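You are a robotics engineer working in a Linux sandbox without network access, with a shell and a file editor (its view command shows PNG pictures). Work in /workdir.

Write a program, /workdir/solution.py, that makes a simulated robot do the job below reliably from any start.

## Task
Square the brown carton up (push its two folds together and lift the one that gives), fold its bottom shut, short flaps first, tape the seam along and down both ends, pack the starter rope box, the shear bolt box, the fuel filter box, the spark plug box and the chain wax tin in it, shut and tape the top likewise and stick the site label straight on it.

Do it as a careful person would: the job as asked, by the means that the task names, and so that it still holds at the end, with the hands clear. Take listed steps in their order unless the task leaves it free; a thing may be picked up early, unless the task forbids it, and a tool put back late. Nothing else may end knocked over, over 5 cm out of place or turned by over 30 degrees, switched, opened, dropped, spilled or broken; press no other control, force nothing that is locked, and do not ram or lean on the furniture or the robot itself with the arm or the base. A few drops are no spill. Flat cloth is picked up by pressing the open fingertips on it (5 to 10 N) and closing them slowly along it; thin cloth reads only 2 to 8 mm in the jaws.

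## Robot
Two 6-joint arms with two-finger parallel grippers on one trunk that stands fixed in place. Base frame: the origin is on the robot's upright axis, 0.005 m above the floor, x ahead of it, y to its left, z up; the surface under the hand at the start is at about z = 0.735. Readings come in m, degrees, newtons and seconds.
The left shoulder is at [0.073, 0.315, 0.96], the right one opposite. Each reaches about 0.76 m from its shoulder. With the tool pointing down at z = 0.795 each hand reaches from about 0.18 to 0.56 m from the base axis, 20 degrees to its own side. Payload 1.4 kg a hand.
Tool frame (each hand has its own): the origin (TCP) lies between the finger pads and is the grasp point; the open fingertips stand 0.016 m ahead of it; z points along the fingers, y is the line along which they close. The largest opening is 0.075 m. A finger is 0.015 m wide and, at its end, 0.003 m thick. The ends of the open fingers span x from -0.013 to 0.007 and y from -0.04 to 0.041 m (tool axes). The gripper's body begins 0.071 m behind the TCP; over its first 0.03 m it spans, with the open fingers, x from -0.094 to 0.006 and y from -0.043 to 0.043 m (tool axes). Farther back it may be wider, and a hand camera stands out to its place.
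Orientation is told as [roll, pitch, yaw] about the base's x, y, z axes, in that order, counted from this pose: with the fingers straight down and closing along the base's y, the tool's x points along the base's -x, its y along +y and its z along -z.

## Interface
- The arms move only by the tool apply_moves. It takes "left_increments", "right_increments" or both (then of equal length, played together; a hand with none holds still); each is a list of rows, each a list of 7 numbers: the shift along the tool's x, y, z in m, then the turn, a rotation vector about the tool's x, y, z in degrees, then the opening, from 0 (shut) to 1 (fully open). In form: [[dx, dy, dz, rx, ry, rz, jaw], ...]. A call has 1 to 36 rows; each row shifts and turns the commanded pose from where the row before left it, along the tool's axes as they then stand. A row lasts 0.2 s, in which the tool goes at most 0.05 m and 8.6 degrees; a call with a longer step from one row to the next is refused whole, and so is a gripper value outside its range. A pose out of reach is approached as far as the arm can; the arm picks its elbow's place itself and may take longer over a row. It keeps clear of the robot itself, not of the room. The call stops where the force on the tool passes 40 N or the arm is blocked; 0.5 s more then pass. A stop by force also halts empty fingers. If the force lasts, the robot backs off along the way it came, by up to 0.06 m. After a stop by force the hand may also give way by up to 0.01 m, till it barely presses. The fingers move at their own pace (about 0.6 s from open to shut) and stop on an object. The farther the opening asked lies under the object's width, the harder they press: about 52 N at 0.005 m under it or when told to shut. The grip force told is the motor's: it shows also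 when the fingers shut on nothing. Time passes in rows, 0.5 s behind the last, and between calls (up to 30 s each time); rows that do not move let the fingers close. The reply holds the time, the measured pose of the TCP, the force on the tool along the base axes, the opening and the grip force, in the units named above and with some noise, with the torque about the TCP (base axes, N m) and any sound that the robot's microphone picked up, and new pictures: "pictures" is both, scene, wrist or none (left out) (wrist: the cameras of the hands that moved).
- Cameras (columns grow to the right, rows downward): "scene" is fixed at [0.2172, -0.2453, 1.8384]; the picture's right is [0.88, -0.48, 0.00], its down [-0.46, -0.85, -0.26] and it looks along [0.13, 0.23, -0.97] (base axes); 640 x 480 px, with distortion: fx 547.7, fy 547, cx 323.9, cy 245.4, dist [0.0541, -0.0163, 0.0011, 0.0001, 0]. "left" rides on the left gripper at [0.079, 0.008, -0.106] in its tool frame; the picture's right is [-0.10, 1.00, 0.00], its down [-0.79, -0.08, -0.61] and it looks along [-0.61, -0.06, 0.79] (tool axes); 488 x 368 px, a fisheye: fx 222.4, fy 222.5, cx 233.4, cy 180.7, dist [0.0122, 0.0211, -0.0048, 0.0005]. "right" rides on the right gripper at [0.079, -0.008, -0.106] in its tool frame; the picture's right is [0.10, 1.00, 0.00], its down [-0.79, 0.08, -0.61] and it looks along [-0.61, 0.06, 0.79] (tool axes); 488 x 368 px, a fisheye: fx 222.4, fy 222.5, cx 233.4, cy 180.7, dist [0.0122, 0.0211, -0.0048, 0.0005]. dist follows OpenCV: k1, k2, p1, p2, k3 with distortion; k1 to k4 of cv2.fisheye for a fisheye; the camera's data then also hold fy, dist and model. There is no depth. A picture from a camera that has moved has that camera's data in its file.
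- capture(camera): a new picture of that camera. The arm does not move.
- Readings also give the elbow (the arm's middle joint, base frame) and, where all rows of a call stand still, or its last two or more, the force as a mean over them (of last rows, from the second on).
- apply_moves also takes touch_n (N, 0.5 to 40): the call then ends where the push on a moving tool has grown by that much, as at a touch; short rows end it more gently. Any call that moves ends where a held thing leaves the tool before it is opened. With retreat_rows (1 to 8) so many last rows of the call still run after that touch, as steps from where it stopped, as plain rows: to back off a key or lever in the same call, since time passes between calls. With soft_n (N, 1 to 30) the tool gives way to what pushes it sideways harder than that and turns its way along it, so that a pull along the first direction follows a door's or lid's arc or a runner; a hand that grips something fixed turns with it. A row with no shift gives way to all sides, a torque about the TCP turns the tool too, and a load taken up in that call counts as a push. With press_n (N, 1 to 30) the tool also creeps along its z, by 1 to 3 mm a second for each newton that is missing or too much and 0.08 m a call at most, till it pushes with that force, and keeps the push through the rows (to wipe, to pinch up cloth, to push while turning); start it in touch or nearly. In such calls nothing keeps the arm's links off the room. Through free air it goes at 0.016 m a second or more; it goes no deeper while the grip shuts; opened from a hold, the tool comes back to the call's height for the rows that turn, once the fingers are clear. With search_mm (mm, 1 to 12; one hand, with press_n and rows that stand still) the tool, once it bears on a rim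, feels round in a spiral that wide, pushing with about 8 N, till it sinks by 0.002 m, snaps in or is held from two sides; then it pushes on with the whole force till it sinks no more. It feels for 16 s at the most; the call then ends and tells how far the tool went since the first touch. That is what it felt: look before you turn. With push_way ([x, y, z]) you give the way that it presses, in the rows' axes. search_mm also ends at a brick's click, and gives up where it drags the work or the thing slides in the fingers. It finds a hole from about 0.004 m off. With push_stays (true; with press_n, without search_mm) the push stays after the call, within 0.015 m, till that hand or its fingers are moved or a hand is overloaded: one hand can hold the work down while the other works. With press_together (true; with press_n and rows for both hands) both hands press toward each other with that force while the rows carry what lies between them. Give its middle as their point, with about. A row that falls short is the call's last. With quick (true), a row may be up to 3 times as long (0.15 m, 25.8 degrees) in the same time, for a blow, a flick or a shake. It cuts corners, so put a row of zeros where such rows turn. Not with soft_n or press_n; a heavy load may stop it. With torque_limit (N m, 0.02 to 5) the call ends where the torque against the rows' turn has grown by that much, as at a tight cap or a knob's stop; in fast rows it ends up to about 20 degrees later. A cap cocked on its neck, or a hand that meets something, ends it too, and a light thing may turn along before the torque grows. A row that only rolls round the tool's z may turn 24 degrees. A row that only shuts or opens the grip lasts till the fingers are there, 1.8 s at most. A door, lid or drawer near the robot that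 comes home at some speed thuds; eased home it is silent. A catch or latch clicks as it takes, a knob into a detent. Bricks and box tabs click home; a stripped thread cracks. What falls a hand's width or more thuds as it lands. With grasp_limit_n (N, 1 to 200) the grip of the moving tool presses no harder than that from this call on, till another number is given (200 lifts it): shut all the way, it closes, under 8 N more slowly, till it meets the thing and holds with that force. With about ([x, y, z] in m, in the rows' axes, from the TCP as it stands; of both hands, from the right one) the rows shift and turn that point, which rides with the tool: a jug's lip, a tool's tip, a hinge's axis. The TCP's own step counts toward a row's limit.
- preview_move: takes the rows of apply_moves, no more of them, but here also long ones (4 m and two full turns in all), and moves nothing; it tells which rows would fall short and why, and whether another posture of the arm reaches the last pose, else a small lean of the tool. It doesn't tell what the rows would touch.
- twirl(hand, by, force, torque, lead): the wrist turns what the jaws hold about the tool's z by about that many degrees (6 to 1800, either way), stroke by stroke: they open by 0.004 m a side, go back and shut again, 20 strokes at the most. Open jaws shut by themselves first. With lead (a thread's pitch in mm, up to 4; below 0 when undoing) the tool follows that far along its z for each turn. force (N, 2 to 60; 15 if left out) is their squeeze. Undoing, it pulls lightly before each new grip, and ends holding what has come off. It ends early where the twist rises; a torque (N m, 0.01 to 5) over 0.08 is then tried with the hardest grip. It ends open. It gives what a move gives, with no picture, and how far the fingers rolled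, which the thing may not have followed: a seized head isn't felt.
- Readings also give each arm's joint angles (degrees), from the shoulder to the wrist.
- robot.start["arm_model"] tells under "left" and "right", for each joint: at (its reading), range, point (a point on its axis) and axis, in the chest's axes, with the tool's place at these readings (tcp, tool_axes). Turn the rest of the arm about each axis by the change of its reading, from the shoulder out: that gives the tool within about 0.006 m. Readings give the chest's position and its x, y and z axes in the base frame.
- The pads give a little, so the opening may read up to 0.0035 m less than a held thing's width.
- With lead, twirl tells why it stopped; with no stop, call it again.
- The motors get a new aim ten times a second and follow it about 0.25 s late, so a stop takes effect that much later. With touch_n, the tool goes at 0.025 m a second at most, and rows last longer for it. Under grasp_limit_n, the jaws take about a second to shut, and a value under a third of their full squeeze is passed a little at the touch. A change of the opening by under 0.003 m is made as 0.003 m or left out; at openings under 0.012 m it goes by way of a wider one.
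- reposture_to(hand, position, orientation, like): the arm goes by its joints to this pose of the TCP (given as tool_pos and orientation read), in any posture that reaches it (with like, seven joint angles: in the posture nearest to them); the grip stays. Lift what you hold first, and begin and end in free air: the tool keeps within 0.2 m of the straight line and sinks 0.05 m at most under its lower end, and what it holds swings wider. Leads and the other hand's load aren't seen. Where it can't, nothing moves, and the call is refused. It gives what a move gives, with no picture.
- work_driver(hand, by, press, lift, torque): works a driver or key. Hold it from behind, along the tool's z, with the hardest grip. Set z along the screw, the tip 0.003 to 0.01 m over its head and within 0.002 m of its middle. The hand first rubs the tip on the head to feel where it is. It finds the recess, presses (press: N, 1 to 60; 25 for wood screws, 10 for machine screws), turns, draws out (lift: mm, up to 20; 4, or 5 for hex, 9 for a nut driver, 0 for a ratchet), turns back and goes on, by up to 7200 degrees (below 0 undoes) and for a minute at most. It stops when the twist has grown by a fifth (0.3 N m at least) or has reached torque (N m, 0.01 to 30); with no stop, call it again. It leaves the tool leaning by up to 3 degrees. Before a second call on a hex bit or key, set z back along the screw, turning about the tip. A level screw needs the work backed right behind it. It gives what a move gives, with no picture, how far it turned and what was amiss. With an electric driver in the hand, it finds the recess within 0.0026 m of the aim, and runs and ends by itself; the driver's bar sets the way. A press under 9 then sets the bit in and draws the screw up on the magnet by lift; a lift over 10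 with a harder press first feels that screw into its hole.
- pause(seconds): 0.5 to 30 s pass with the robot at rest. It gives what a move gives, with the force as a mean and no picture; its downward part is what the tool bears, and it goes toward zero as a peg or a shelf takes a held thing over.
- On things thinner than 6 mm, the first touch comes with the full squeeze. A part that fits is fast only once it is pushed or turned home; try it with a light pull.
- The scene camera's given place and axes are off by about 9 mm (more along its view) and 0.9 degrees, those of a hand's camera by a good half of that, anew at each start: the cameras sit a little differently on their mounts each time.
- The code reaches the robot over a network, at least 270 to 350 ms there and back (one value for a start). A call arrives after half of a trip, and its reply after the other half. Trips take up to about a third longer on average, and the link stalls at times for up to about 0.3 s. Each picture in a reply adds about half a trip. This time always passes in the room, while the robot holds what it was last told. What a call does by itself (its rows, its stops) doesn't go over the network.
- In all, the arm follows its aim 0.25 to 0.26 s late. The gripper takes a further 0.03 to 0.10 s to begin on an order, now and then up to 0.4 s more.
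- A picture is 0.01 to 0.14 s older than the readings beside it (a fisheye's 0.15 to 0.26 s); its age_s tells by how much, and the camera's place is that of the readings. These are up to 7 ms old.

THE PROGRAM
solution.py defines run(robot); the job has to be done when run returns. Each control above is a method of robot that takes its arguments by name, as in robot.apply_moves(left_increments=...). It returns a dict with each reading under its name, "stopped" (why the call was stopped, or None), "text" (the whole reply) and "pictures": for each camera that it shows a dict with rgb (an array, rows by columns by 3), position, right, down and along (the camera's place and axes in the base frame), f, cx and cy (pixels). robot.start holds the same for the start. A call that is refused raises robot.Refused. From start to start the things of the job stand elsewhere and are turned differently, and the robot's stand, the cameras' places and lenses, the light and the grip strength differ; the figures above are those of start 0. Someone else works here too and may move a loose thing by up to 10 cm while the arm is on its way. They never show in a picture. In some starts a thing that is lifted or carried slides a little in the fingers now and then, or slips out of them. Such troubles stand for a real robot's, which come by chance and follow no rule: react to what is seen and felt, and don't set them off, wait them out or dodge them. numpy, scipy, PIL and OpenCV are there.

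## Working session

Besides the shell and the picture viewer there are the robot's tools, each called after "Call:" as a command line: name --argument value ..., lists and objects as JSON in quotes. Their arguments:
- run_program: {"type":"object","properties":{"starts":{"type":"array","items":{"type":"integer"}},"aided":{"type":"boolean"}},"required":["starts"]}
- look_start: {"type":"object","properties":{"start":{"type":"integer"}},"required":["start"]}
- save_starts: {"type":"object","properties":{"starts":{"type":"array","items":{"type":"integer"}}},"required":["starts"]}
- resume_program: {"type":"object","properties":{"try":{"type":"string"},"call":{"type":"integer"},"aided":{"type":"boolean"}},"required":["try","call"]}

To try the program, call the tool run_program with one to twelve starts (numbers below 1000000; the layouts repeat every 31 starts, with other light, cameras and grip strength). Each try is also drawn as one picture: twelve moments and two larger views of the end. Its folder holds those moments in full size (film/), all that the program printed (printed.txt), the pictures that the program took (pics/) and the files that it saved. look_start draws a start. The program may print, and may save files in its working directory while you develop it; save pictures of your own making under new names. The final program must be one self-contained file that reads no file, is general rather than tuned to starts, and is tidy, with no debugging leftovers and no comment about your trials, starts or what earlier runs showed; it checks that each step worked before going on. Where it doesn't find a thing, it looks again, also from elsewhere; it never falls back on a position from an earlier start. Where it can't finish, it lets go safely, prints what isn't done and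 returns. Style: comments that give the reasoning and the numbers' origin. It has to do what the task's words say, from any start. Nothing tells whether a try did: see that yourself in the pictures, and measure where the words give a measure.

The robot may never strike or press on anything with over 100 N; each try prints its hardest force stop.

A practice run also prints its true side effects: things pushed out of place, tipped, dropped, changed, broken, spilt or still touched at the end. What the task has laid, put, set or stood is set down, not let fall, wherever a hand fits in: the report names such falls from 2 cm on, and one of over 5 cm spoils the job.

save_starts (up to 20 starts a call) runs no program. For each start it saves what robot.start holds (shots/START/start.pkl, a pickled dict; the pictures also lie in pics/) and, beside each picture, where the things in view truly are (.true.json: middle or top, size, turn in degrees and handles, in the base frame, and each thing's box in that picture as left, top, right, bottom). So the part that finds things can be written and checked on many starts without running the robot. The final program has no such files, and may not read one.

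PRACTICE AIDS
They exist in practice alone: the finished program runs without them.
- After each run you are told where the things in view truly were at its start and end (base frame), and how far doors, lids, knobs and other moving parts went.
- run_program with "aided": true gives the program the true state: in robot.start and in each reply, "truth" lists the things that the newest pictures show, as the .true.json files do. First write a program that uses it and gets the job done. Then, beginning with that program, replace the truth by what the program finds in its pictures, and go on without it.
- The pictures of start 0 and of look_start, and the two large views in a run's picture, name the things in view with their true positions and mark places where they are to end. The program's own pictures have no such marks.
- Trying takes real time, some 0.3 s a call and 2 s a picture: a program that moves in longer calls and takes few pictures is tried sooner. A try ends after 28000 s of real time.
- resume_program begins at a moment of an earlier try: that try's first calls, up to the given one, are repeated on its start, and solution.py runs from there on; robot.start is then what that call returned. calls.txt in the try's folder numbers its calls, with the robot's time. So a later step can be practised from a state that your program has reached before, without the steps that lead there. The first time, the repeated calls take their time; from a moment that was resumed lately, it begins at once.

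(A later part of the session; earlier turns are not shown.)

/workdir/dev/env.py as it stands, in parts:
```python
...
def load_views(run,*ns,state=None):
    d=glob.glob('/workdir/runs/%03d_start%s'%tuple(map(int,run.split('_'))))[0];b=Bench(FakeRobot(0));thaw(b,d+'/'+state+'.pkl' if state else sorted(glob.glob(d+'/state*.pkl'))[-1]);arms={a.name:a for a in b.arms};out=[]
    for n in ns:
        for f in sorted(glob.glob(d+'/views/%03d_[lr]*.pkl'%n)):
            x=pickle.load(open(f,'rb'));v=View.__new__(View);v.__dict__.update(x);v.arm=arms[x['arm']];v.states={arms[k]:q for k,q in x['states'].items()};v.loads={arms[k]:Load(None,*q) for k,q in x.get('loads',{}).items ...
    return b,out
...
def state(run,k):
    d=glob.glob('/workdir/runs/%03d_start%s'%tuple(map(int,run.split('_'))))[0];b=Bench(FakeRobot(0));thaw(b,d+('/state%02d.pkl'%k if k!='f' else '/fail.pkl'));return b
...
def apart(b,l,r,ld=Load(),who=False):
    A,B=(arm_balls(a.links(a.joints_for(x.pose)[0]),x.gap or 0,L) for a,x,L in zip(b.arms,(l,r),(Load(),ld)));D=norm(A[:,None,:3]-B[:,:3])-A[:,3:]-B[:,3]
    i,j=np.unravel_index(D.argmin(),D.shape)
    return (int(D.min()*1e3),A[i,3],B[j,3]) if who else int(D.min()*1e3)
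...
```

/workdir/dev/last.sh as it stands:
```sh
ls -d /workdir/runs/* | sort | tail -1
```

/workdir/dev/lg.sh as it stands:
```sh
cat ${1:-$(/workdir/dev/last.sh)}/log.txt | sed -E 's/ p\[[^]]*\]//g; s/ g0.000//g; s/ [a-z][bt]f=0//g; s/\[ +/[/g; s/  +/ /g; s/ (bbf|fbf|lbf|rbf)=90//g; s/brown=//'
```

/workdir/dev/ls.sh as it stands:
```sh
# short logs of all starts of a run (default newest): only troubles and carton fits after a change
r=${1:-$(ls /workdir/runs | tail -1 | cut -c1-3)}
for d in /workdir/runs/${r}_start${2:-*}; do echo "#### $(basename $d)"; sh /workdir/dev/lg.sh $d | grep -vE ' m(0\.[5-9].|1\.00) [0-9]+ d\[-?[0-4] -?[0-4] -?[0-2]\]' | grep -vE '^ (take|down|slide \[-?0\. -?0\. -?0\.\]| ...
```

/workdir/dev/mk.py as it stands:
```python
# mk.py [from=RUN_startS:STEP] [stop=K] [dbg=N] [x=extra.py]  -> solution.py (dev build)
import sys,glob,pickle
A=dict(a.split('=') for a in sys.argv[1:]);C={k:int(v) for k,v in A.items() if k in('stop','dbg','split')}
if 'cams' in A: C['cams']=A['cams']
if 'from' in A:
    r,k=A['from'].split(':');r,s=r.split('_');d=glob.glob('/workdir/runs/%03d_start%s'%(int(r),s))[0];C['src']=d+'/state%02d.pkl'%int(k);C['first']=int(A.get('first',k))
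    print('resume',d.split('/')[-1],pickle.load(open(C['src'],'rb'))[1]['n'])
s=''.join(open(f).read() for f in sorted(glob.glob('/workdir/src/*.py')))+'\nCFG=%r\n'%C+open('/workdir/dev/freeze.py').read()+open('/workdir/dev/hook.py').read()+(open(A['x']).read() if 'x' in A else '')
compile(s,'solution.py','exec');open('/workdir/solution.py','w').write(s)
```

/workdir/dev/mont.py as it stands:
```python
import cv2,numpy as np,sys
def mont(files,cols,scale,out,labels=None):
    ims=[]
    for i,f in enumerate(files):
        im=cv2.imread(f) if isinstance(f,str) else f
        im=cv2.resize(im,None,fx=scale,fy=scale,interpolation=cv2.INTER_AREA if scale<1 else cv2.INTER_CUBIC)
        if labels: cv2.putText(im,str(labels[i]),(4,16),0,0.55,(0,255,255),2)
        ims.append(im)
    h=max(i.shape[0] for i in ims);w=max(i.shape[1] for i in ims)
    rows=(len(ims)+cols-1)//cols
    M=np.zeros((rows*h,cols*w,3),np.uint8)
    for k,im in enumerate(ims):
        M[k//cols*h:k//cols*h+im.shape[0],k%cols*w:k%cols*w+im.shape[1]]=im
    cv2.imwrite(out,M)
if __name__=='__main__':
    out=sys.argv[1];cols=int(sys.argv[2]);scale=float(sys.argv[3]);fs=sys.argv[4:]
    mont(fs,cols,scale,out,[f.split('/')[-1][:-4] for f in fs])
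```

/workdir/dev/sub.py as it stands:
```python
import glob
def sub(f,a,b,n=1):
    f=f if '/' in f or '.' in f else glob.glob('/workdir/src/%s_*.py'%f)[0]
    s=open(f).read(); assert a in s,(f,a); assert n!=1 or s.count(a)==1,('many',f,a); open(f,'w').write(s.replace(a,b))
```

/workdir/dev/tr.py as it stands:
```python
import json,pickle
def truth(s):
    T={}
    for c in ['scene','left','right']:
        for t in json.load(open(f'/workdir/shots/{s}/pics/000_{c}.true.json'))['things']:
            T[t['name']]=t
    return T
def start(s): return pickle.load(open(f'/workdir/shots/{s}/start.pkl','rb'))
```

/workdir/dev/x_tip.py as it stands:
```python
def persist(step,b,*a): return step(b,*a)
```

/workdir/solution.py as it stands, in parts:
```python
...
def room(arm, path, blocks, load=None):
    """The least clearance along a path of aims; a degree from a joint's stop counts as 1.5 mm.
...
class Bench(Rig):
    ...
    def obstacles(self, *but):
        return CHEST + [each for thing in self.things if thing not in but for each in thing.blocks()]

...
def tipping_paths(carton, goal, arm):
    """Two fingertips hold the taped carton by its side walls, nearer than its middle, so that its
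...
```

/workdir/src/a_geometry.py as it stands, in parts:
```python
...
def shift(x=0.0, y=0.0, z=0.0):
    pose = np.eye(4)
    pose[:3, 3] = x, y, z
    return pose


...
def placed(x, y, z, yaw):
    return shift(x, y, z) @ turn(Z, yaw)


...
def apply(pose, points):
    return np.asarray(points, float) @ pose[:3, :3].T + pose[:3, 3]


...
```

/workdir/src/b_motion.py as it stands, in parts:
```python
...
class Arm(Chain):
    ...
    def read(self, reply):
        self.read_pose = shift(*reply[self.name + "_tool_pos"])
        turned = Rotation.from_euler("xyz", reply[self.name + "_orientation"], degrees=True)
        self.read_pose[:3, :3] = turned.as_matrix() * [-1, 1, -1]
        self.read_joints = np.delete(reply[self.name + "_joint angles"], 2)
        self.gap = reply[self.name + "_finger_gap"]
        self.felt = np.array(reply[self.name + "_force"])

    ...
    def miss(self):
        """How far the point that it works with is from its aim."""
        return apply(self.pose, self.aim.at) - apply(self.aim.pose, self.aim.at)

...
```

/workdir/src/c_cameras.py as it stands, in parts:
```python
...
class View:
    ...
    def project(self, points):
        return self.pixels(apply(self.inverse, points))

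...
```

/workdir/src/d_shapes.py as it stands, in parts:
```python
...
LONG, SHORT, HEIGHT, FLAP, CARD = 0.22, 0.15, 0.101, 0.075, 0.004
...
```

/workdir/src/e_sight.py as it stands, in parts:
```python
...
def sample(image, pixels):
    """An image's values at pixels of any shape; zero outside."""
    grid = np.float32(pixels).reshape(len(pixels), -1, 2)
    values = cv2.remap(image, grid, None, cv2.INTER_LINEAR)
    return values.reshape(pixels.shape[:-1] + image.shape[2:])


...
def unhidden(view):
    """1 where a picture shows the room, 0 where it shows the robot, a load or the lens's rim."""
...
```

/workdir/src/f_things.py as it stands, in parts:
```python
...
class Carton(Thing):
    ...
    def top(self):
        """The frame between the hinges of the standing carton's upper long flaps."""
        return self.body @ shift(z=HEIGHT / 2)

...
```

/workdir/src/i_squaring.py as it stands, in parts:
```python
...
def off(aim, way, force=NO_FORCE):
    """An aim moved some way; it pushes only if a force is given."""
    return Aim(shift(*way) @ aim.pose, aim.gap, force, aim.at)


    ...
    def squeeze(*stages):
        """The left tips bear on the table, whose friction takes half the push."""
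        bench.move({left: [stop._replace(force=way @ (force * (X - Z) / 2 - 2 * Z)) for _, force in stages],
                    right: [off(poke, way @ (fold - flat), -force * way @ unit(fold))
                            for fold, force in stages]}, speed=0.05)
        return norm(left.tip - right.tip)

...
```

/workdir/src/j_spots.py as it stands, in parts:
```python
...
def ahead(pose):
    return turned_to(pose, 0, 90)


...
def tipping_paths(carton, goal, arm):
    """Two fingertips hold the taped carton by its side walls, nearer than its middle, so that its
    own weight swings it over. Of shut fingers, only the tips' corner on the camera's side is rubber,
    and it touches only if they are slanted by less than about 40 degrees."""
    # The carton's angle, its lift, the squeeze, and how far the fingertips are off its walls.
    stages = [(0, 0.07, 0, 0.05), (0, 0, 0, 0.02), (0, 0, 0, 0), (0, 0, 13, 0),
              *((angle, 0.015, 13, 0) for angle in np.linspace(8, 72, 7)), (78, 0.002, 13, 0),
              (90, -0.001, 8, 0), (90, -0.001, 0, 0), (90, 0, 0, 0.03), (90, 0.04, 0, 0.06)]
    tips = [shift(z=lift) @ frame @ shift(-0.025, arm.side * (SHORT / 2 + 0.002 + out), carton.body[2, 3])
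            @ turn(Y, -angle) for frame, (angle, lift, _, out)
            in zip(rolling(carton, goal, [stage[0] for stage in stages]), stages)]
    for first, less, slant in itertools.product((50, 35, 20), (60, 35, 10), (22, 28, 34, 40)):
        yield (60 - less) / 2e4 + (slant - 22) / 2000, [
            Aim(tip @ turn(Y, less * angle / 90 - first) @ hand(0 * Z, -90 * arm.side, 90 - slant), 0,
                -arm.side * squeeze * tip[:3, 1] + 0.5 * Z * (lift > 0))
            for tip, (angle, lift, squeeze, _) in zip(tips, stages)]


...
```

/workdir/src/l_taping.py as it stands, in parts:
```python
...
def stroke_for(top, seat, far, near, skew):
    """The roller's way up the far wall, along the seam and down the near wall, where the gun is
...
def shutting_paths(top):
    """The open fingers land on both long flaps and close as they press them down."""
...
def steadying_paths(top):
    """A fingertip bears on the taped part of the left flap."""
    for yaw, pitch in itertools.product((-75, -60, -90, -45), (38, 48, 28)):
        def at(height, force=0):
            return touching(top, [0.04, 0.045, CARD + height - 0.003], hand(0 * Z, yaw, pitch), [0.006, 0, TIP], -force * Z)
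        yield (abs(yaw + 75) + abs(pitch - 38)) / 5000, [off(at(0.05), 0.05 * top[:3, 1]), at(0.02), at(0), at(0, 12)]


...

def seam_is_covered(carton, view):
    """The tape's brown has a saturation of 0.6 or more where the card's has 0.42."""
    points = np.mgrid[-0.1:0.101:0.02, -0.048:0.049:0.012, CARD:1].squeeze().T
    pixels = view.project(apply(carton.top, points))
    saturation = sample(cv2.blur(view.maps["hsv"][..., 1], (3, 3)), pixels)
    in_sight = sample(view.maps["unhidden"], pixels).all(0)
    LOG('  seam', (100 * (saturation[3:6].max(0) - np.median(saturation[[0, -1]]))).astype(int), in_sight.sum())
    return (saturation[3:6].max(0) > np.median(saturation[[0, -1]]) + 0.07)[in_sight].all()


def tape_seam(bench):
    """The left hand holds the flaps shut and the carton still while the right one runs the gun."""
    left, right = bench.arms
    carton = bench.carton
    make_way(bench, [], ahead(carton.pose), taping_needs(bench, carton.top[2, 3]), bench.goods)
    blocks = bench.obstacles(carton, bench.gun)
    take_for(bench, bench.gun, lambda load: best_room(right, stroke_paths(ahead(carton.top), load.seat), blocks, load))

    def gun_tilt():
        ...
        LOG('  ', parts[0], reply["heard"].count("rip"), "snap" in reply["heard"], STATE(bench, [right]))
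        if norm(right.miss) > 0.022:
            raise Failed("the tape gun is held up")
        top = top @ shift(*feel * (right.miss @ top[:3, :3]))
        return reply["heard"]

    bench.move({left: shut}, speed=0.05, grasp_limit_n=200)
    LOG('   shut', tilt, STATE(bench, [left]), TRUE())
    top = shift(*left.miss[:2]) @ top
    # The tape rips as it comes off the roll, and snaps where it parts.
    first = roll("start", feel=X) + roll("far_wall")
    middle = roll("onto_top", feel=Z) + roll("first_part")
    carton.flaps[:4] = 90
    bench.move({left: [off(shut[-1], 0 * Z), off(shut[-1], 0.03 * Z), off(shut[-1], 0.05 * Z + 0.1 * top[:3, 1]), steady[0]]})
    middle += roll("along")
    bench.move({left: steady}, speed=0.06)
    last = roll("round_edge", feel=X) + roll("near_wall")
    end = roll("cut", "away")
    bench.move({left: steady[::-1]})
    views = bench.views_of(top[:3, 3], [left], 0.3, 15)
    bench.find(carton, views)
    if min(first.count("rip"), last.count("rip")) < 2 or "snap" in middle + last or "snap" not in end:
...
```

View /workdir/v/a.png

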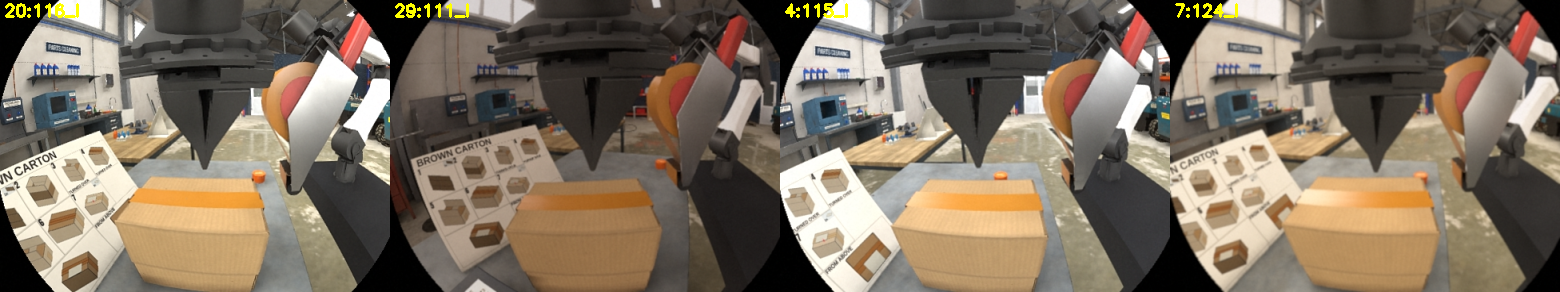

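```bash
cd /workdir; cat > /tmp/e.py <<'E'
exec(open('/workdir/dev/sub.py').read())
s=open('/workdir/src/l_taping.py').read()
a=s.index('def seam_is_covered');b=s.index('def tape_seam')
s=s[:a]+'''def seam_is_covered(carton, view):
    """The tape is a deeper brown than the card beside it, or brighter where it shines."""
    points = np.mgrid[-0.1:0.101:0.02, -0.048:0.049:0.012, CARD:1].squeeze().T
    pixels = view.project(apply(carton.top, points))
    shown = np.log(sample(cv2.blur(view.rgb, (3, 3)), pixels) + 1.0)
    unlike = np.abs(shown[3:6] - np.median(shown[[0, -1]], (0, 1))).max((0, 2))
    LOG('  seam', (100 * unlike).astype(int))
    return (unlike > 0.1)[sample(unhidden(view), pixels).all(0)].all()


'''+s[b:]
open('/workdir/src/l_taping.py','w').write(s)
E
python3 /tmp/e.py; cat > /tmp/t.py <<'E'
exec(open('/workdir/dev/env.py').read())
LOG=print
for run,n,p in (('106_29',111,(.421,-.045,-167)),('106_4',115,(.42,-.126,178)),('106_7',124,(.445,-.132,180))):
    b,V=load_views(run,n,state='fail');b.carton.pose=placed(*p[:2],0,p[2]);seam_is_covered(b.carton,V[0])
b,V=load_views('105_29',126,state='state99')
for v in V: seam_is_covered(b.carton,v)
b=state('106_29','f');top=ahead(b.carton.top);ld=b.right.load
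for tilt in [(12,48,8),(15,48,11),(18,48,14)]:
  r=stroke_for(top,ld.seat,*tilt).first_part[-1]
  for c,shut in list(shutting_paths(top))[:4]:
    s=shut[-1];st=list(steadying_paths(top))[0][1]
    print(tilt,[apart(b,x,r,who=False) for x in (s,off(s,.012*Z),off(s,.03*Z),off(s,.04*Z+.05*top[:3,1]),off(s,.015*Z+.05*top[:3,1]),off(s,.015*Z+.1*top[:3,1]),st[0])],[apart(b,x,r,ld) for x in (s,off(s,.012*Z),off(s,.03*Z),st[0])])
E
python3 /tmp/t.py; python3 dev/mk.py from=106_20:7 stop=8 split=2 x=dev/x_tip.py
```

```text
  seam [ 18  15  35  55  71  79  77  91 101  98 104]
  seam [11  6 27 48 66 73 76 78 83 87 91]
  seam [48 44 37 24  9 22 51 75 86 92 99]
  seam [ 10   3   5   3  29 112  91  40  51  56  36]
  seam [ 54  55   4   9   8  10   2 120 174 191 196]
(12, 48, 8) [70, 63, 48, 58, 73, 96, 48] [21, 16, 14, 27]
(12, 48, 8) [61, 51, 38, 48, 60, 84, 48] [18, 21, 13, 27]
(12, 48, 8) [80, 69, 55, 69, 83, 107, 48] [30, 24, 20, 27]
(12, 48, 8) [68, 60, 49, 57, 72, 97, 48] [25, 18, 17, 27]
(15, 48, 11) [59, 50, 40, 46, 61, 87, 47] [15, 9, 12, 26]
(15, 48, 11) [51, 42, 28, 34, 48, 75, 47] [16, 10, 4, 26]
(15, 48, 11) [71, 61, 46, 56, 72, 98, 47] [20, 14, 10, 26]
(15, 48, 11) [58, 50, 38, 45, 61, 88, 47] [18, 8, 11, 26]
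(18, 48, 14) [48, 38, 26, 33, 48, 80, 49] [12, 8, 6, 28]
(18, 48, 14) [37, 31, 17, 20, 37, 67, 49] [7, 5, 2, 28]
(18, 48, 14) [59, 50, 37, 43, 61, 90, 49] [11, 4, 7, 28]
(18, 48, 14) [49, 40, 29, 32, 48, 77, 49] [12, 0, 6, 28]
resume 106_start20 120
```

Call:
resume_program --try "106_start20" --call 120 --aided true

```text
start 20: the program ran to its end; ended at 520 s after 41 calls; force stops 0; side effects: none; picture: runs/107_start20/film.png
truly, at the start (base frame, m): brown carton middle [0.407, -0.016, 0.738], turned -91.0 degrees; starter rope box middle [0.445, 0.27, 0.748], turned 92.0 degrees; brown carton inside top [0.363, -0.015, 0.815], turned -91.0 degrees; shear bolt box middle [0.314, 0.344, 0.751], turned -160.0 degrees; fuel filter box middle [0.381, 0.162, 0.755], turned -12.0 degrees; spark plug box middle [0.392, 0.389, 0.749], turned 100.0 degrees; chain wax tin middle [0.289, -0.526, 0.754], turned -5.0 degrees; site label middle [0.517, 0.196, 0.811], turned -91.0 degrees; brown carton back bottom flap middle [0.315, -0.164, 0.747], turned to 0.0 degrees (shut 90.0, open 0.0); brown carton front bottom flap middle [0.319, -0.014, 0.738], turned to 0.0 degrees (shut 90.0, open 0.0); brown carton back wall middle [0.404, -0.166, 0.747], turned to 178.0 degrees (shut 90.0, open 0.0); brown carton left bottom flap middle [0.323, 0.021, 0.744], turned to 0.0 degrees (shut 90.0, open 0.0); brown carton left wall middle [0.408, 0.019, 0.744], turned to 2.0 degrees (shut 90.0, open 0.0); brown carton back top flap middle [0.493, -0.168, 0.747], turned to 0.0 degrees (shut 90.0, open 0.0); brown carton front top flap middle [0.496, -0.018, 0.738], turned to 0.0 degrees (shut 90.0, open 0.0); brown carton left top flap middle [0.493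, 0.017, 0.744], turned to 0.0 degrees (shut 90.0, open 0.0)
truly, at the end (base frame, m): brown carton middle [0.476, -0.02, 0.85], turned 89.0 degrees; starter rope box middle [0.445, 0.27, 0.748], turned 92.0 degrees; shear bolt box middle [0.314, 0.344, 0.751], turned -160.0 degrees; fuel filter box middle [0.52, 0.369, 0.755], turned 9.0 degrees; spark plug box middle [0.392, 0.389, 0.749], turned 100.0 degrees; chain wax tin middle [0.289, -0.526, 0.754], turned -5.0 degrees; site label middle [0.517, 0.196, 0.811], turned -91.0 degrees; brown carton right top flap middle [0.389, -0.092, 0.962], turned to 0.1 degrees (shut 90.0, open 0.0); brown carton back top flap middle [0.384, -0.17, 0.85], turned to 1.4 degrees (shut 90.0, open 0.0); brown carton right wall middle [0.474, -0.094, 0.962], turned to 91.3 degrees (shut 90.0, open 0.0); brown carton front top flap middle [0.387, -0.018, 0.85], turned to 1.3 degrees (shut 90.0, open 0.0); brown carton right bottom flap middle [0.518, -0.095, 0.924], turned to 94.9 degrees (shut 90.0, open 0.0); brown carton back wall middle [0.472, -0.173, 0.85], turned to 88.7 degrees (shut 90.0, open 0.0); brown carton back bottom flap middle [0.524, -0.136, 0.849], turned to 90.4 degrees (shut 90.0, open 0.0); brown carton left top flap middle [0.389, -0.097, 0.739], turned to 1.3 degrees (shut 90.0, open 0.0); brown carton left bottom flap middle [0.518, -0.1, 0.776], turned to 93.6 degrees (shut 90.0, open 0.0)
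truly, parts that move: brown carton back bottom flap turns from 90 (shut) to 0 (open) degrees: 0 at the start, -6.1 to 90.5 on the way, 90.4 at the end; brown carton front bottom flap turns from 90 (shut) to 0 (open) degrees: 0 at the start, -1.5 to 90.7 on the way, 90.5 at the end; brown carton back wall turns from 90 (shut) to 0 (open) degrees: 178 at the start, 45 to 178 on the way, 88.7 at the end; brown carton left bottom flap turns from 90 (shut) to 0 (open) degrees: 0 at the start, 0 to 159.7 on the way, 93.6 at the end; brown carton left wall turns from 90 (shut) to 0 (open) degrees: 2 at the start, 2 to 135 on the way, 91.3 at the end; brown carton back top flap turns from 90 (shut) to 0 (open) degrees: 0 at the start, 0 to 1.7 on the way, 1.4 at the end; brown carton front top flap turns from 90 (shut) to 0 (open) degrees: 0 at the start, 0 to 3 on the way, 1.3 at the end; brown carton left top flap turns from 90 (shut) to 0 (open) degrees: 0 at the start, 0 to 1.3 on the way, 1.3 at the end
FAIL the carton did not tip over
```

```bash
cd /workdir; sh dev/lg.sh | cut -c1-200; python3 dev/vw.py 107_20 126,128,130,132 0 lrs 390 1.3
```

```text
== 7 turn the carton over #120 t=0 cpu=0
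 tip [0.42 -0.1 ] 0 ['left', 'right']
 fit #122 carton [0.457 -0.122] [183 90 82 90 96 90] m0.84 958 d[1 -1 4] lbf=95 lw=91 [0.457, -0.046] -179
 > 2/16 #124 t=441 |l e[0 0 1] 0d F[-2 2 2] g0 |r e[-2 -1 -1] 0d F[0 -1 2] g0 lbf=95 rbf=98 [0.457, -0.046] -179
 > 4/16 #126 t=445 |l e[2 4 3] 1d F[-2 16 0] g0 |r e[-1 -3 -2] 2d F[0 -16 0] g0 lbf=95 rbf=97 [0.46, -0.046] -179
 > 6/16 #128 t=448 |l e[37 -9 75] 16d F[5 8 1] g0 |r e[-43 29 -21] 12d F[-9 -8 -4] g0 lbf=95 [0.522, -0.056] 164
 > 8/16 #130 t=451 |l e[46 -10 78] 18d F[6 7 1] g0 |r e[-46 30 -16] 13d F[-6 -8 -6] g0 lbf=94 [0.497, -0.05] 166
 > 10/16 #132 t=455 |l e[54 1 45] 15d F[6 9 -1] g0 |r e[-40 27 -2] 11d F[-7 -9 -2] g0 rbf=97 [0.472, -0.038] 159
 > 12/16 #134 t=458 |l e[63 -3 49] 18d F[5 10 1] g0 |r e[-42 30 8] 13d F[-8 -10 4] g0 rbf=97 [0.465, -0.039] 153
 > 14/16 #136 t=462 |l e[5 9 -6] 2d F[-2 2 1] g0 |r e[2 0 1] 1d F[-2 0 0] g0 lbf=93 lw=91 [0.444, -0.022] 90
 > 16/16 #138 t=466 |l e[-1 -3 2] 0d F[-1 -1 0] g0 |r e[0 3 0] 0d F[0 1 -2] g0 lbf=93 [0.444, -0.022] 91
 became 0.8978 0.3805
 fit #140 carton [0.439 -0.099] [1 90 82 90 96 90] m0.90 1537 d[19 1 1] rbf=96 [0.444, -0.022] 91
 tip [0.42 -0.1 ] 0 ['left', 'right']
 fit #142 carton [0.44 -0.1 ] [1 91 82 90 96 90] m0.91 831 d[0 -1 0] lbf=93 [0.444, -0.022] 91
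 > 2/16 #144 t=484 |l e[-3 0 -2] 1d F[0 1 2] g0 |r e[-2 0 -3] 1d F[0 0 1] g0 lw=91 [0.444, -0.022] 91
 > 4/16 #146 t=488 |l e[-1 4 -1] 1d F[-1 15 -1] g0 |r e[1 -3 -1] 1d F[-1 -14 0] g0 lw=91 [0.449, -0.024] 90
 > 6/16 #148 t=492 |l e[10 5 3] 3d F[-3 15 1] g0 |r e[3 -3 -1] 2d F[-4 -13 0] g0 lbf=93 lw=91 [0.454, -0.022] 88
 > 8/16 #150 t=495 |l e[34 -6 33] 10d F[2 12 2] g0 |r e[-27 6 -14] 7d F[-7 -11 -1] g0 lbf=93 lw=91 [0.497, -0.034] -114
 > 10/16 #152 t=499 |l e[47 -3 30] 13d F[3 11 1] g0 |r e[-30 14 1] 8d F[-8 -12 0] g0 lbf=93 lw=91 [0.499, -0.041] -119
 > 12/16 #154 t=502 |l e[50 3 14] 13d F[3 14 2] g0 |r e[-30 21 21] 9d F[-10 -12 6] g0 lbf=93 [0.491, -0.043] 60
 > 14/16 #156 t=506 |l e[0 8 -6] 2d F[-1 1 0] g0 |r e[1 1 0] 1d F[1 -1 0] g0 lbf=93 lw=91 [0.476, -0.02] 89
 > 16/16 #158 t=510 |l e[0 -1 4] 1d F[5 -1 0] g0 |r e[0 3 2] 1d F[-1 1 -2] g0 lbf=93 [0.476, -0.02] 89
 became 0.4685 0.9464
 fit #160 carton [0.468 -0.096] [-1 91 82 90 96 90] m0.90 1417 d[28 4 -1] lbf=93 rbf=94 [0.476, -0.02] 89
 FAILED #160 the carton did not tip over
tip_over:1925 <- turn_over:2420 <- persist:2554 <- run:2539
 > fail #161 t=519 |l e[0 -1 3] 0d F[1 1 -1] g0 |r e[1 2 1] 0d F[2 0 1] g0 lbf=93 rbf=94 [0.476, -0.02] 89
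```

View /workdir/v/a.png

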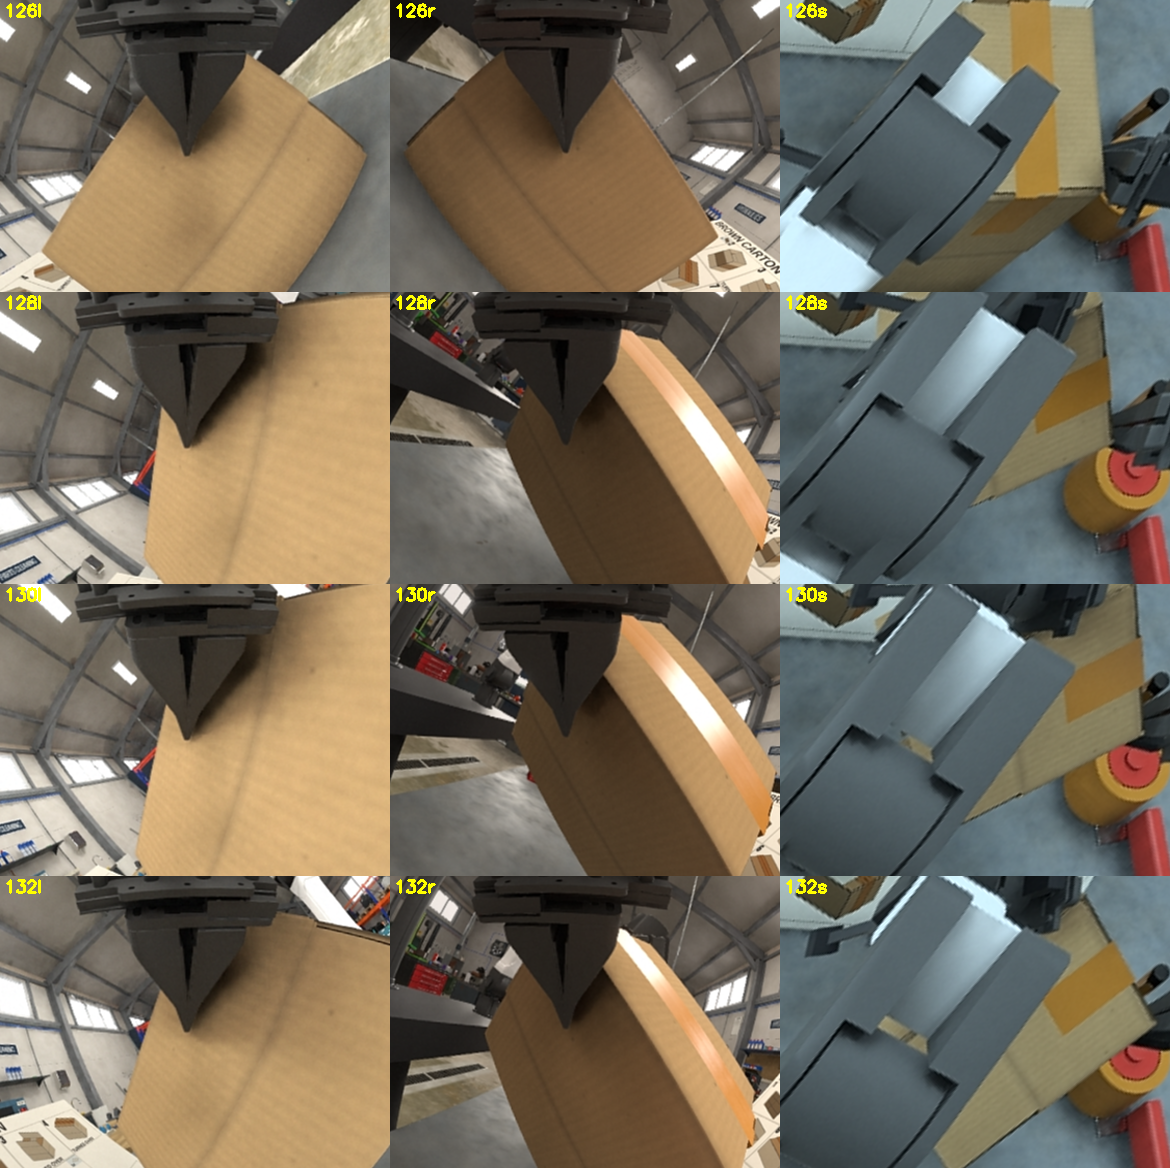

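```bash
cd /workdir; cat > /tmp/e.py <<'E'
exec(open('/workdir/dev/sub.py').read())
sub('j','''(0, 0, 0, 0), (0, 0, 13, 0),
              *((angle, 0.015, 13, 0) for angle in np.linspace(8, 72, 7)), (78, 0.002, 13, 0),
              (90, -0.001, 8, 0),''','''(0, 0, 0, 0), (0, 0, 5, 0),
              *((angle, 0.012, 5, 0) for angle in np.linspace(8, 72, 7)), (78, 0.002, 5, 0),
              (90, -0.001, 4, 0),''')
sub('j','''slanted by less than about 40 degrees."""''','''slanted by less than about 35 degrees. Under a squeeze of 9 N
    the soft wrists would buckle sideways."""''')
sub('j','(22, 28, 34, 40)','(22, 28, 34)')
sub('l','''[off(shut[-1], 0 * Z), off(shut[-1], 0.03 * Z), off(shut[-1], 0.05 * Z + 0.1 * top[:3, 1]), steady[0]]''',
 '''[*(off(shut[-1], up * Z + aside * top[:3, 1]) for up, aside in ((0, 0), (0.014, 0), (0.02, 0.1))), steady[0]]''')
sub('l','''    top = shift(*left.miss[:2]) @ top
''','''    top = shift(*left.miss[:2] * (carton.flaps[0] < 75)) @ top  # by the flaps it drags the carton along
''')
sub('l','''    unlike = np.abs(shown[3:6] - np.median(shown[[0, -1]], (0, 1))).max((0, 2))''','''    unlike = np.abs(shown[3:6] - shown[[0, -1]].mean(0)).max((0, 2))''')
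sub('l','unlike > 0.1)','unlike > 0.06)')
E
python3 /tmp/e.py; python3 /tmp/t.py | head -5; python3 dev/mk.py from=106_20:7 dbg=0
```

```text
  seam [ 19  14  37  56  72  79  77  92 101  94 103]
  seam [ 9  7 29 48 65 71 74 77 81 84 89]
  seam [47 44 35 23  8 22 51 75 84 86 92]
  seam [ 43  53  54   6  33 116  94  35  43  51  32]
  seam [ 26  29  38   7   6   5  49  65 119  67 116]
resume 106_start20 120
```

Call:
resume_program --try "106_start20" --call 120 --aided true

```text
start 20: the program ran to its end; ended at 576 s after 33 calls; force stops 0; side effects: none; picture: runs/108_start20/film.png
truly, at the start (base frame, m): brown carton middle [0.407, -0.016, 0.738], turned -91.0 degrees; starter rope box middle [0.445, 0.27, 0.748], turned 92.0 degrees; brown carton inside top [0.363, -0.015, 0.815], turned -91.0 degrees; shear bolt box middle [0.314, 0.344, 0.751], turned -160.0 degrees; fuel filter box middle [0.381, 0.162, 0.755], turned -12.0 degrees; spark plug box middle [0.392, 0.389, 0.749], turned 100.0 degrees; chain wax tin middle [0.289, -0.526, 0.754], turned -5.0 degrees; site label middle [0.517, 0.196, 0.811], turned -91.0 degrees; brown carton back bottom flap middle [0.315, -0.164, 0.747], turned to 0.0 degrees (shut 90.0, open 0.0); brown carton front bottom flap middle [0.319, -0.014, 0.738], turned to 0.0 degrees (shut 90.0, open 0.0); brown carton back wall middle [0.404, -0.166, 0.747], turned to 178.0 degrees (shut 90.0, open 0.0); brown carton left bottom flap middle [0.323, 0.021, 0.744], turned to 0.0 degrees (shut 90.0, open 0.0); brown carton left wall middle [0.408, 0.019, 0.744], turned to 2.0 degrees (shut 90.0, open 0.0); brown carton back top flap middle [0.493, -0.168, 0.747], turned to 0.0 degrees (shut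 90.0, open 0.0); brown carton front top flap middle [0.496, -0.018, 0.738], turned to 0.0 degrees (shut 90.0, open 0.0); brown carton left top flap middle [0.493, 0.017, 0.744], turned to 0.0 degrees (shut 90.0, open 0.0)
truly, at the end (base frame, m): brown carton middle [0.46, -0.007, 0.863], turned 176.0 degrees; starter rope box middle [0.445, 0.27, 0.748], turned 92.0 degrees; brown carton inside top [0.455, -0.084, 0.907], turned 176.0 degrees; shear bolt box middle [0.314, 0.344, 0.751], turned -160.0 degrees; fuel filter box middle [0.52, 0.369, 0.755], turned 9.0 degrees; spark plug box middle [0.392, 0.389, 0.749], turned 100.0 degrees; chain wax tin middle [0.289, -0.526, 0.754], turned -5.0 degrees; site label middle [0.517, 0.196, 0.811], turned -91.0 degrees; brown carton right bottom flap middle [0.383, -0.078, 0.905], turned to 96.9 degrees (shut 90.0, open 0.0); brown carton right wall middle [0.345, -0.077, 0.863], turned to 91.3 degrees (shut 90.0, open 0.0); brown carton back bottom flap middle [0.456, -0.123, 0.913], turned to 90.5 degrees (shut 90.0, open 0.0); brown carton front bottom flap middle [0.458, -0.046, 0.913], turned to 90.6 degrees (shut 90.0, open 0.0); brown carton back wall middle [0.454, -0.161, 0.863], turned to 88.7 degrees (shut 90.0, open 0.0); brown carton right top flap middle [0.345, -0.077, 0.778], turned to -0.0 degrees (shut 90.0, open 0.0); brown carton back top flap middle [0.454, -0.16, 0.774], turned to 1.0 degrees (shut 90.0, open 0.0); brown carton front top flap middle [0.46, -0.008, 0.774], turned to 1.0 degrees (shut 90.0, open 0.0)
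truly, parts that move: brown carton back bottom flap turns from 90 (shut) to 0 (open) degrees: 0 at the start, 0 to 90.5 on the way, 90.5 at the end; brown carton front bottom flap turns from 90 (shut) to 0 (open) degrees: 0 at the start, 0 to 90.7 on the way, 90.6 at the end; brown carton back wall turns from 90 (shut) to 0 (open) degrees: 178 at the start, 88.7 to 178 on the way, 88.7 at the end; brown carton left bottom flap turns from 90 (shut) to 0 (open) degrees: 0 at the start, 0 to 95.3 on the way, 95.3 at the end; brown carton left wall turns from 90 (shut) to 0 (open) degrees: 2 at the start, 2 to 91.3 on the way, 91.3 at the end; brown carton back top flap turns from 90 (shut) to 0 (open) degrees: 0 at the start, 0 to 1.4 on the way, 1 at the end; brown carton front top flap turns from 90 (shut) to 0 (open) degrees: 0 at the start, 0 to 2 on the way, 1 at the end; brown carton left top flap turns from 90 (shut) to 0 (open) degrees: 0 at the start, 0 to 0 on the way, 0 at the end
Once more, since the carton did not tip over.
Once more, since the carton did not tip over.
Once more, since the carton did not tip over.
FAIL the carton did not tip over
```

```bash
cd /workdir; sh dev/ls.sh
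```

```text
#### 108_start20
== 7 #120
 tip [0.42 -0.1 ] 0 ['left', 'right']
 fit #122 [0.458 -0.121] [183 91 82 90 96 90] m0.77 922 d[2 0 4] lw=91 rbf=98
 became 0.4882 0.7831
 fit #126 [0.452 -0.107] [-182 92 82 90 96 90] m0.75 1214 d[-6 14 -4] rbf=97
 FAILED #126 the did not tip over
 tip [0.42 -0.05] 0 ['left', 'right']
 became 0.3459 0.7954
 fit #134 [0.452 -0.097] [177 91 82 90 96 90] m0.80 1117 d[0 11 -2] rbf=97
 FAILED #134 the did not tip over
 tip [0.38 -0.075] 0 ['left', 'right']
 became 0.4213 0.8409
 fit #142 [0.453 -0.085] [177 92 82 90 96 90] m0.84 1158 d[0 13 0] rbf=97
 FAILED #142 the did not tip over
 tip [0.42 -0.05] 0 ['left', 'right']
 became 0.3933 0.851
 FAILED #150 the did not tip over
tip_over:1926 <- turn_over:2419 <- persist:1442 <- run:2540
```

```bash
cd /workdir; ls -d /tmp/src_bak* ; ls runs/082_start20; grep -n -A22 'def tipping_paths' runs/082_start20/solution.py 2>/dev/null | head -40; grep -A12 '== 7' runs/082_start20/log.txt | cut -c1-160; cat > /tmp/t.py <<'E'
exec(open('/workdir/dev/env.py').read())
b=state('106_20',7);c=b.carton
for arm in b.arms:
  O=list(tipping_paths(c,placed(.42,-.1,0,0),arm))
  print([(p,int(1e3*room(arm,o[1],b.obstacles(c)))) for p,o in zip(itertools.product((50, 35, 20), (60, 35, 10), (22, 28, 34)),O) if room(arm,o[1],b.obstacles(c))>0])
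E
python3 /tmp/t.py
```

```text
/tmp/src_bak12
/tmp/src_bak13
calls.txt
fail.pkl
film
film.png
log.txt
pics
printed.txt
solution.py
state00.pkl
state01.pkl
state02.pkl
state03.pkl
state04.pkl
state05.pkl
state06.pkl
state07.pkl
state08.pkl
state09.pkl
state10.pkl
state11.pkl
state12.pkl
state13.pkl
state14.pkl
state15.pkl
views
1762:def tipping_paths(carton, goal, arm):
1763-    """Two fingertips hold the carton by its side walls, nearer than its middle, so that its own
1764-    weight swings it over. It rolls as if on its far edge, which is meanwhile carried to the goal.
1765-    The bare tube folds up again at the least push, but stands much the other way: so the right
1766-    fingertip is put higher than the left one."""
1767-    start = ahead(carton.pose)
1768-    far, wide, _ = apply(inv(start) @ carton.pose, carton.faces).max((0, 1))
1769-    middle, bare = carton.body[2, 3], wide > LONG / 2
1770-    wide -= SHORT / 2 * abs(cos(carton.corner)) * bare
1771-    # The carton's angle, its lift, the squeeze, and how far the fingertips are off its walls.
1772-    stages = [(0, 0.07, 0, 0.05), (0, 0, 0, 0.02), (0, 0, 0, 0), (0, 0, 11, 0),
1773-              *((angle, 0.02, 11, 0) for angle in np.linspace(8, 72, 7)), (78, 0.002, 11, 0),
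1774-              (90, -0.001, 8, 0), (90, -0.001, 0, 0), (90, 0, 0, 0.03), (90, 0.04, 0, 0.06)]
1775-    tips = [shift(z=lift) @ between(start @ shift(far), goal @ shift(-middle), np.interp(angle, [8, 65], [0, 1]))
1776-            @ shift(*apply(turn(Y, angle), [-far - 0.03, arm.side * (wide + 0.002 + out),
1777-                                            middle - arm.side * 0.007 * bare]))
1778-            for angle, lift, _, out in stages]
1779-    for first, last, lean in itertools.product((60, 45, 30), (-18, -5, 10), (50, 56, 44)):
1780-        yield (78 + last - first) / 1e4 + abs(lean - 50) / 3000, [
1781-            Aim(tip @ hand(0 * Z, 0, np.interp(angle, [0, 80], [first, last]), -arm.side * lean), 0,
1782-                -arm.side * force * tip[:3, 1] + 0.5 * Z * (lift > 0))
1783-            for tip, (angle, lift, force, _) in zip(tips, stages)]
1784-
== 7 turn the carton over #102 t=335 cpu=30
  fit #104 carton  [ 0.397 -0.085] [-164   88   90   90   90   90] m0.58 842 d[ 0 -5  4] bbf=90 fbf=91 lbf=102 lw=90 brown=[0.383, -0.006] -168
  fit #108 carton  [ 0.392 -0.083] [17 91 90 90 90 90] m0.81 1396 d[-8 -8  5] bbf=90 fbf=91 rbf=103 brown=[0.376, -0.009] 106
  fit #110 carton  [ 0.394 -0.082] [18 91 90 90 90 90] m0.72 1213 d[1 1 1] bbf=90 fbf=91 lbf=101 brown=[0.376, -0.009] 106
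  fit #114 carton  [ 0.401 -0.075] [-162   89    0    1    2    1] m0.86 1315 d[1 0 0] bbf=90 lbf=100 lw=90 brown=[0.384, -0.002] 18
== 8 pack the starter rope box #114 t=387 cpu=35
  spot [ 0.34  -0.025] -90 0.015 
  fit #117 carton  [ 0.396 -0.076] [-162   89    3    1    1    1] m1.00 366 d[-5 -2  0] bbf=90 lw=90 brown=[0.384, -0.002] 18
  fit #121 carton  [ 0.336 -0.017] [-91  90   3   1   1   3] m0.88 973 d[ 1 10 -1] lw=90 rbf=102 brown=[0.265, -0.017] 89
  spot [ 0.336 -0.017] -90 0.015 here
  fit #123 starter rope box  [0.438 0.272] [92] m0.89 363 d[-2  0  0] 
  take starter rope box |l e[-3 -1 -3] 0d F[-2  0  1] g0
  FAILED #126 the grasp missed the starter rope box
[((50, 60, 22), 8), ((50, 60, 28), 19), ((50, 60, 34), 31), ((50, 35, 22), 8), ((50, 35, 28), 19), ((50, 35, 34), 31), ((50, 10, 22), 8), ((50, 10, 28), 19), ((50, 10, 34), 31), ((35, 60, 22), 7), ((35, 60, 28), 18), ((35, 60, 34), 31), ((35, 35, 22), 7), ((35, 35, 28), 18), ((35, 35, 34), 31), ((35, 10, 22), 7), ((35, 10, 28), 18), ((35, 10, 34), 31), ((20, 60, 22), 5), ((20, 60, 28), 17), ((20, 60, 34), 0), ((20, 35, 22), 5), ((20, 35, 28), 17), ((20, 35, 34), 31), ((20, 10, 22), 5), ((20, 10, 28), 17), ((20, 10, 34), 31)]
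[((50, 60, 34), 2), ((50, 35, 34), 8), ((50, 10, 34), 7), ((35, 35, 34), 7), ((35, 10, 34), 7), ((20, 10, 34), 10)]
```

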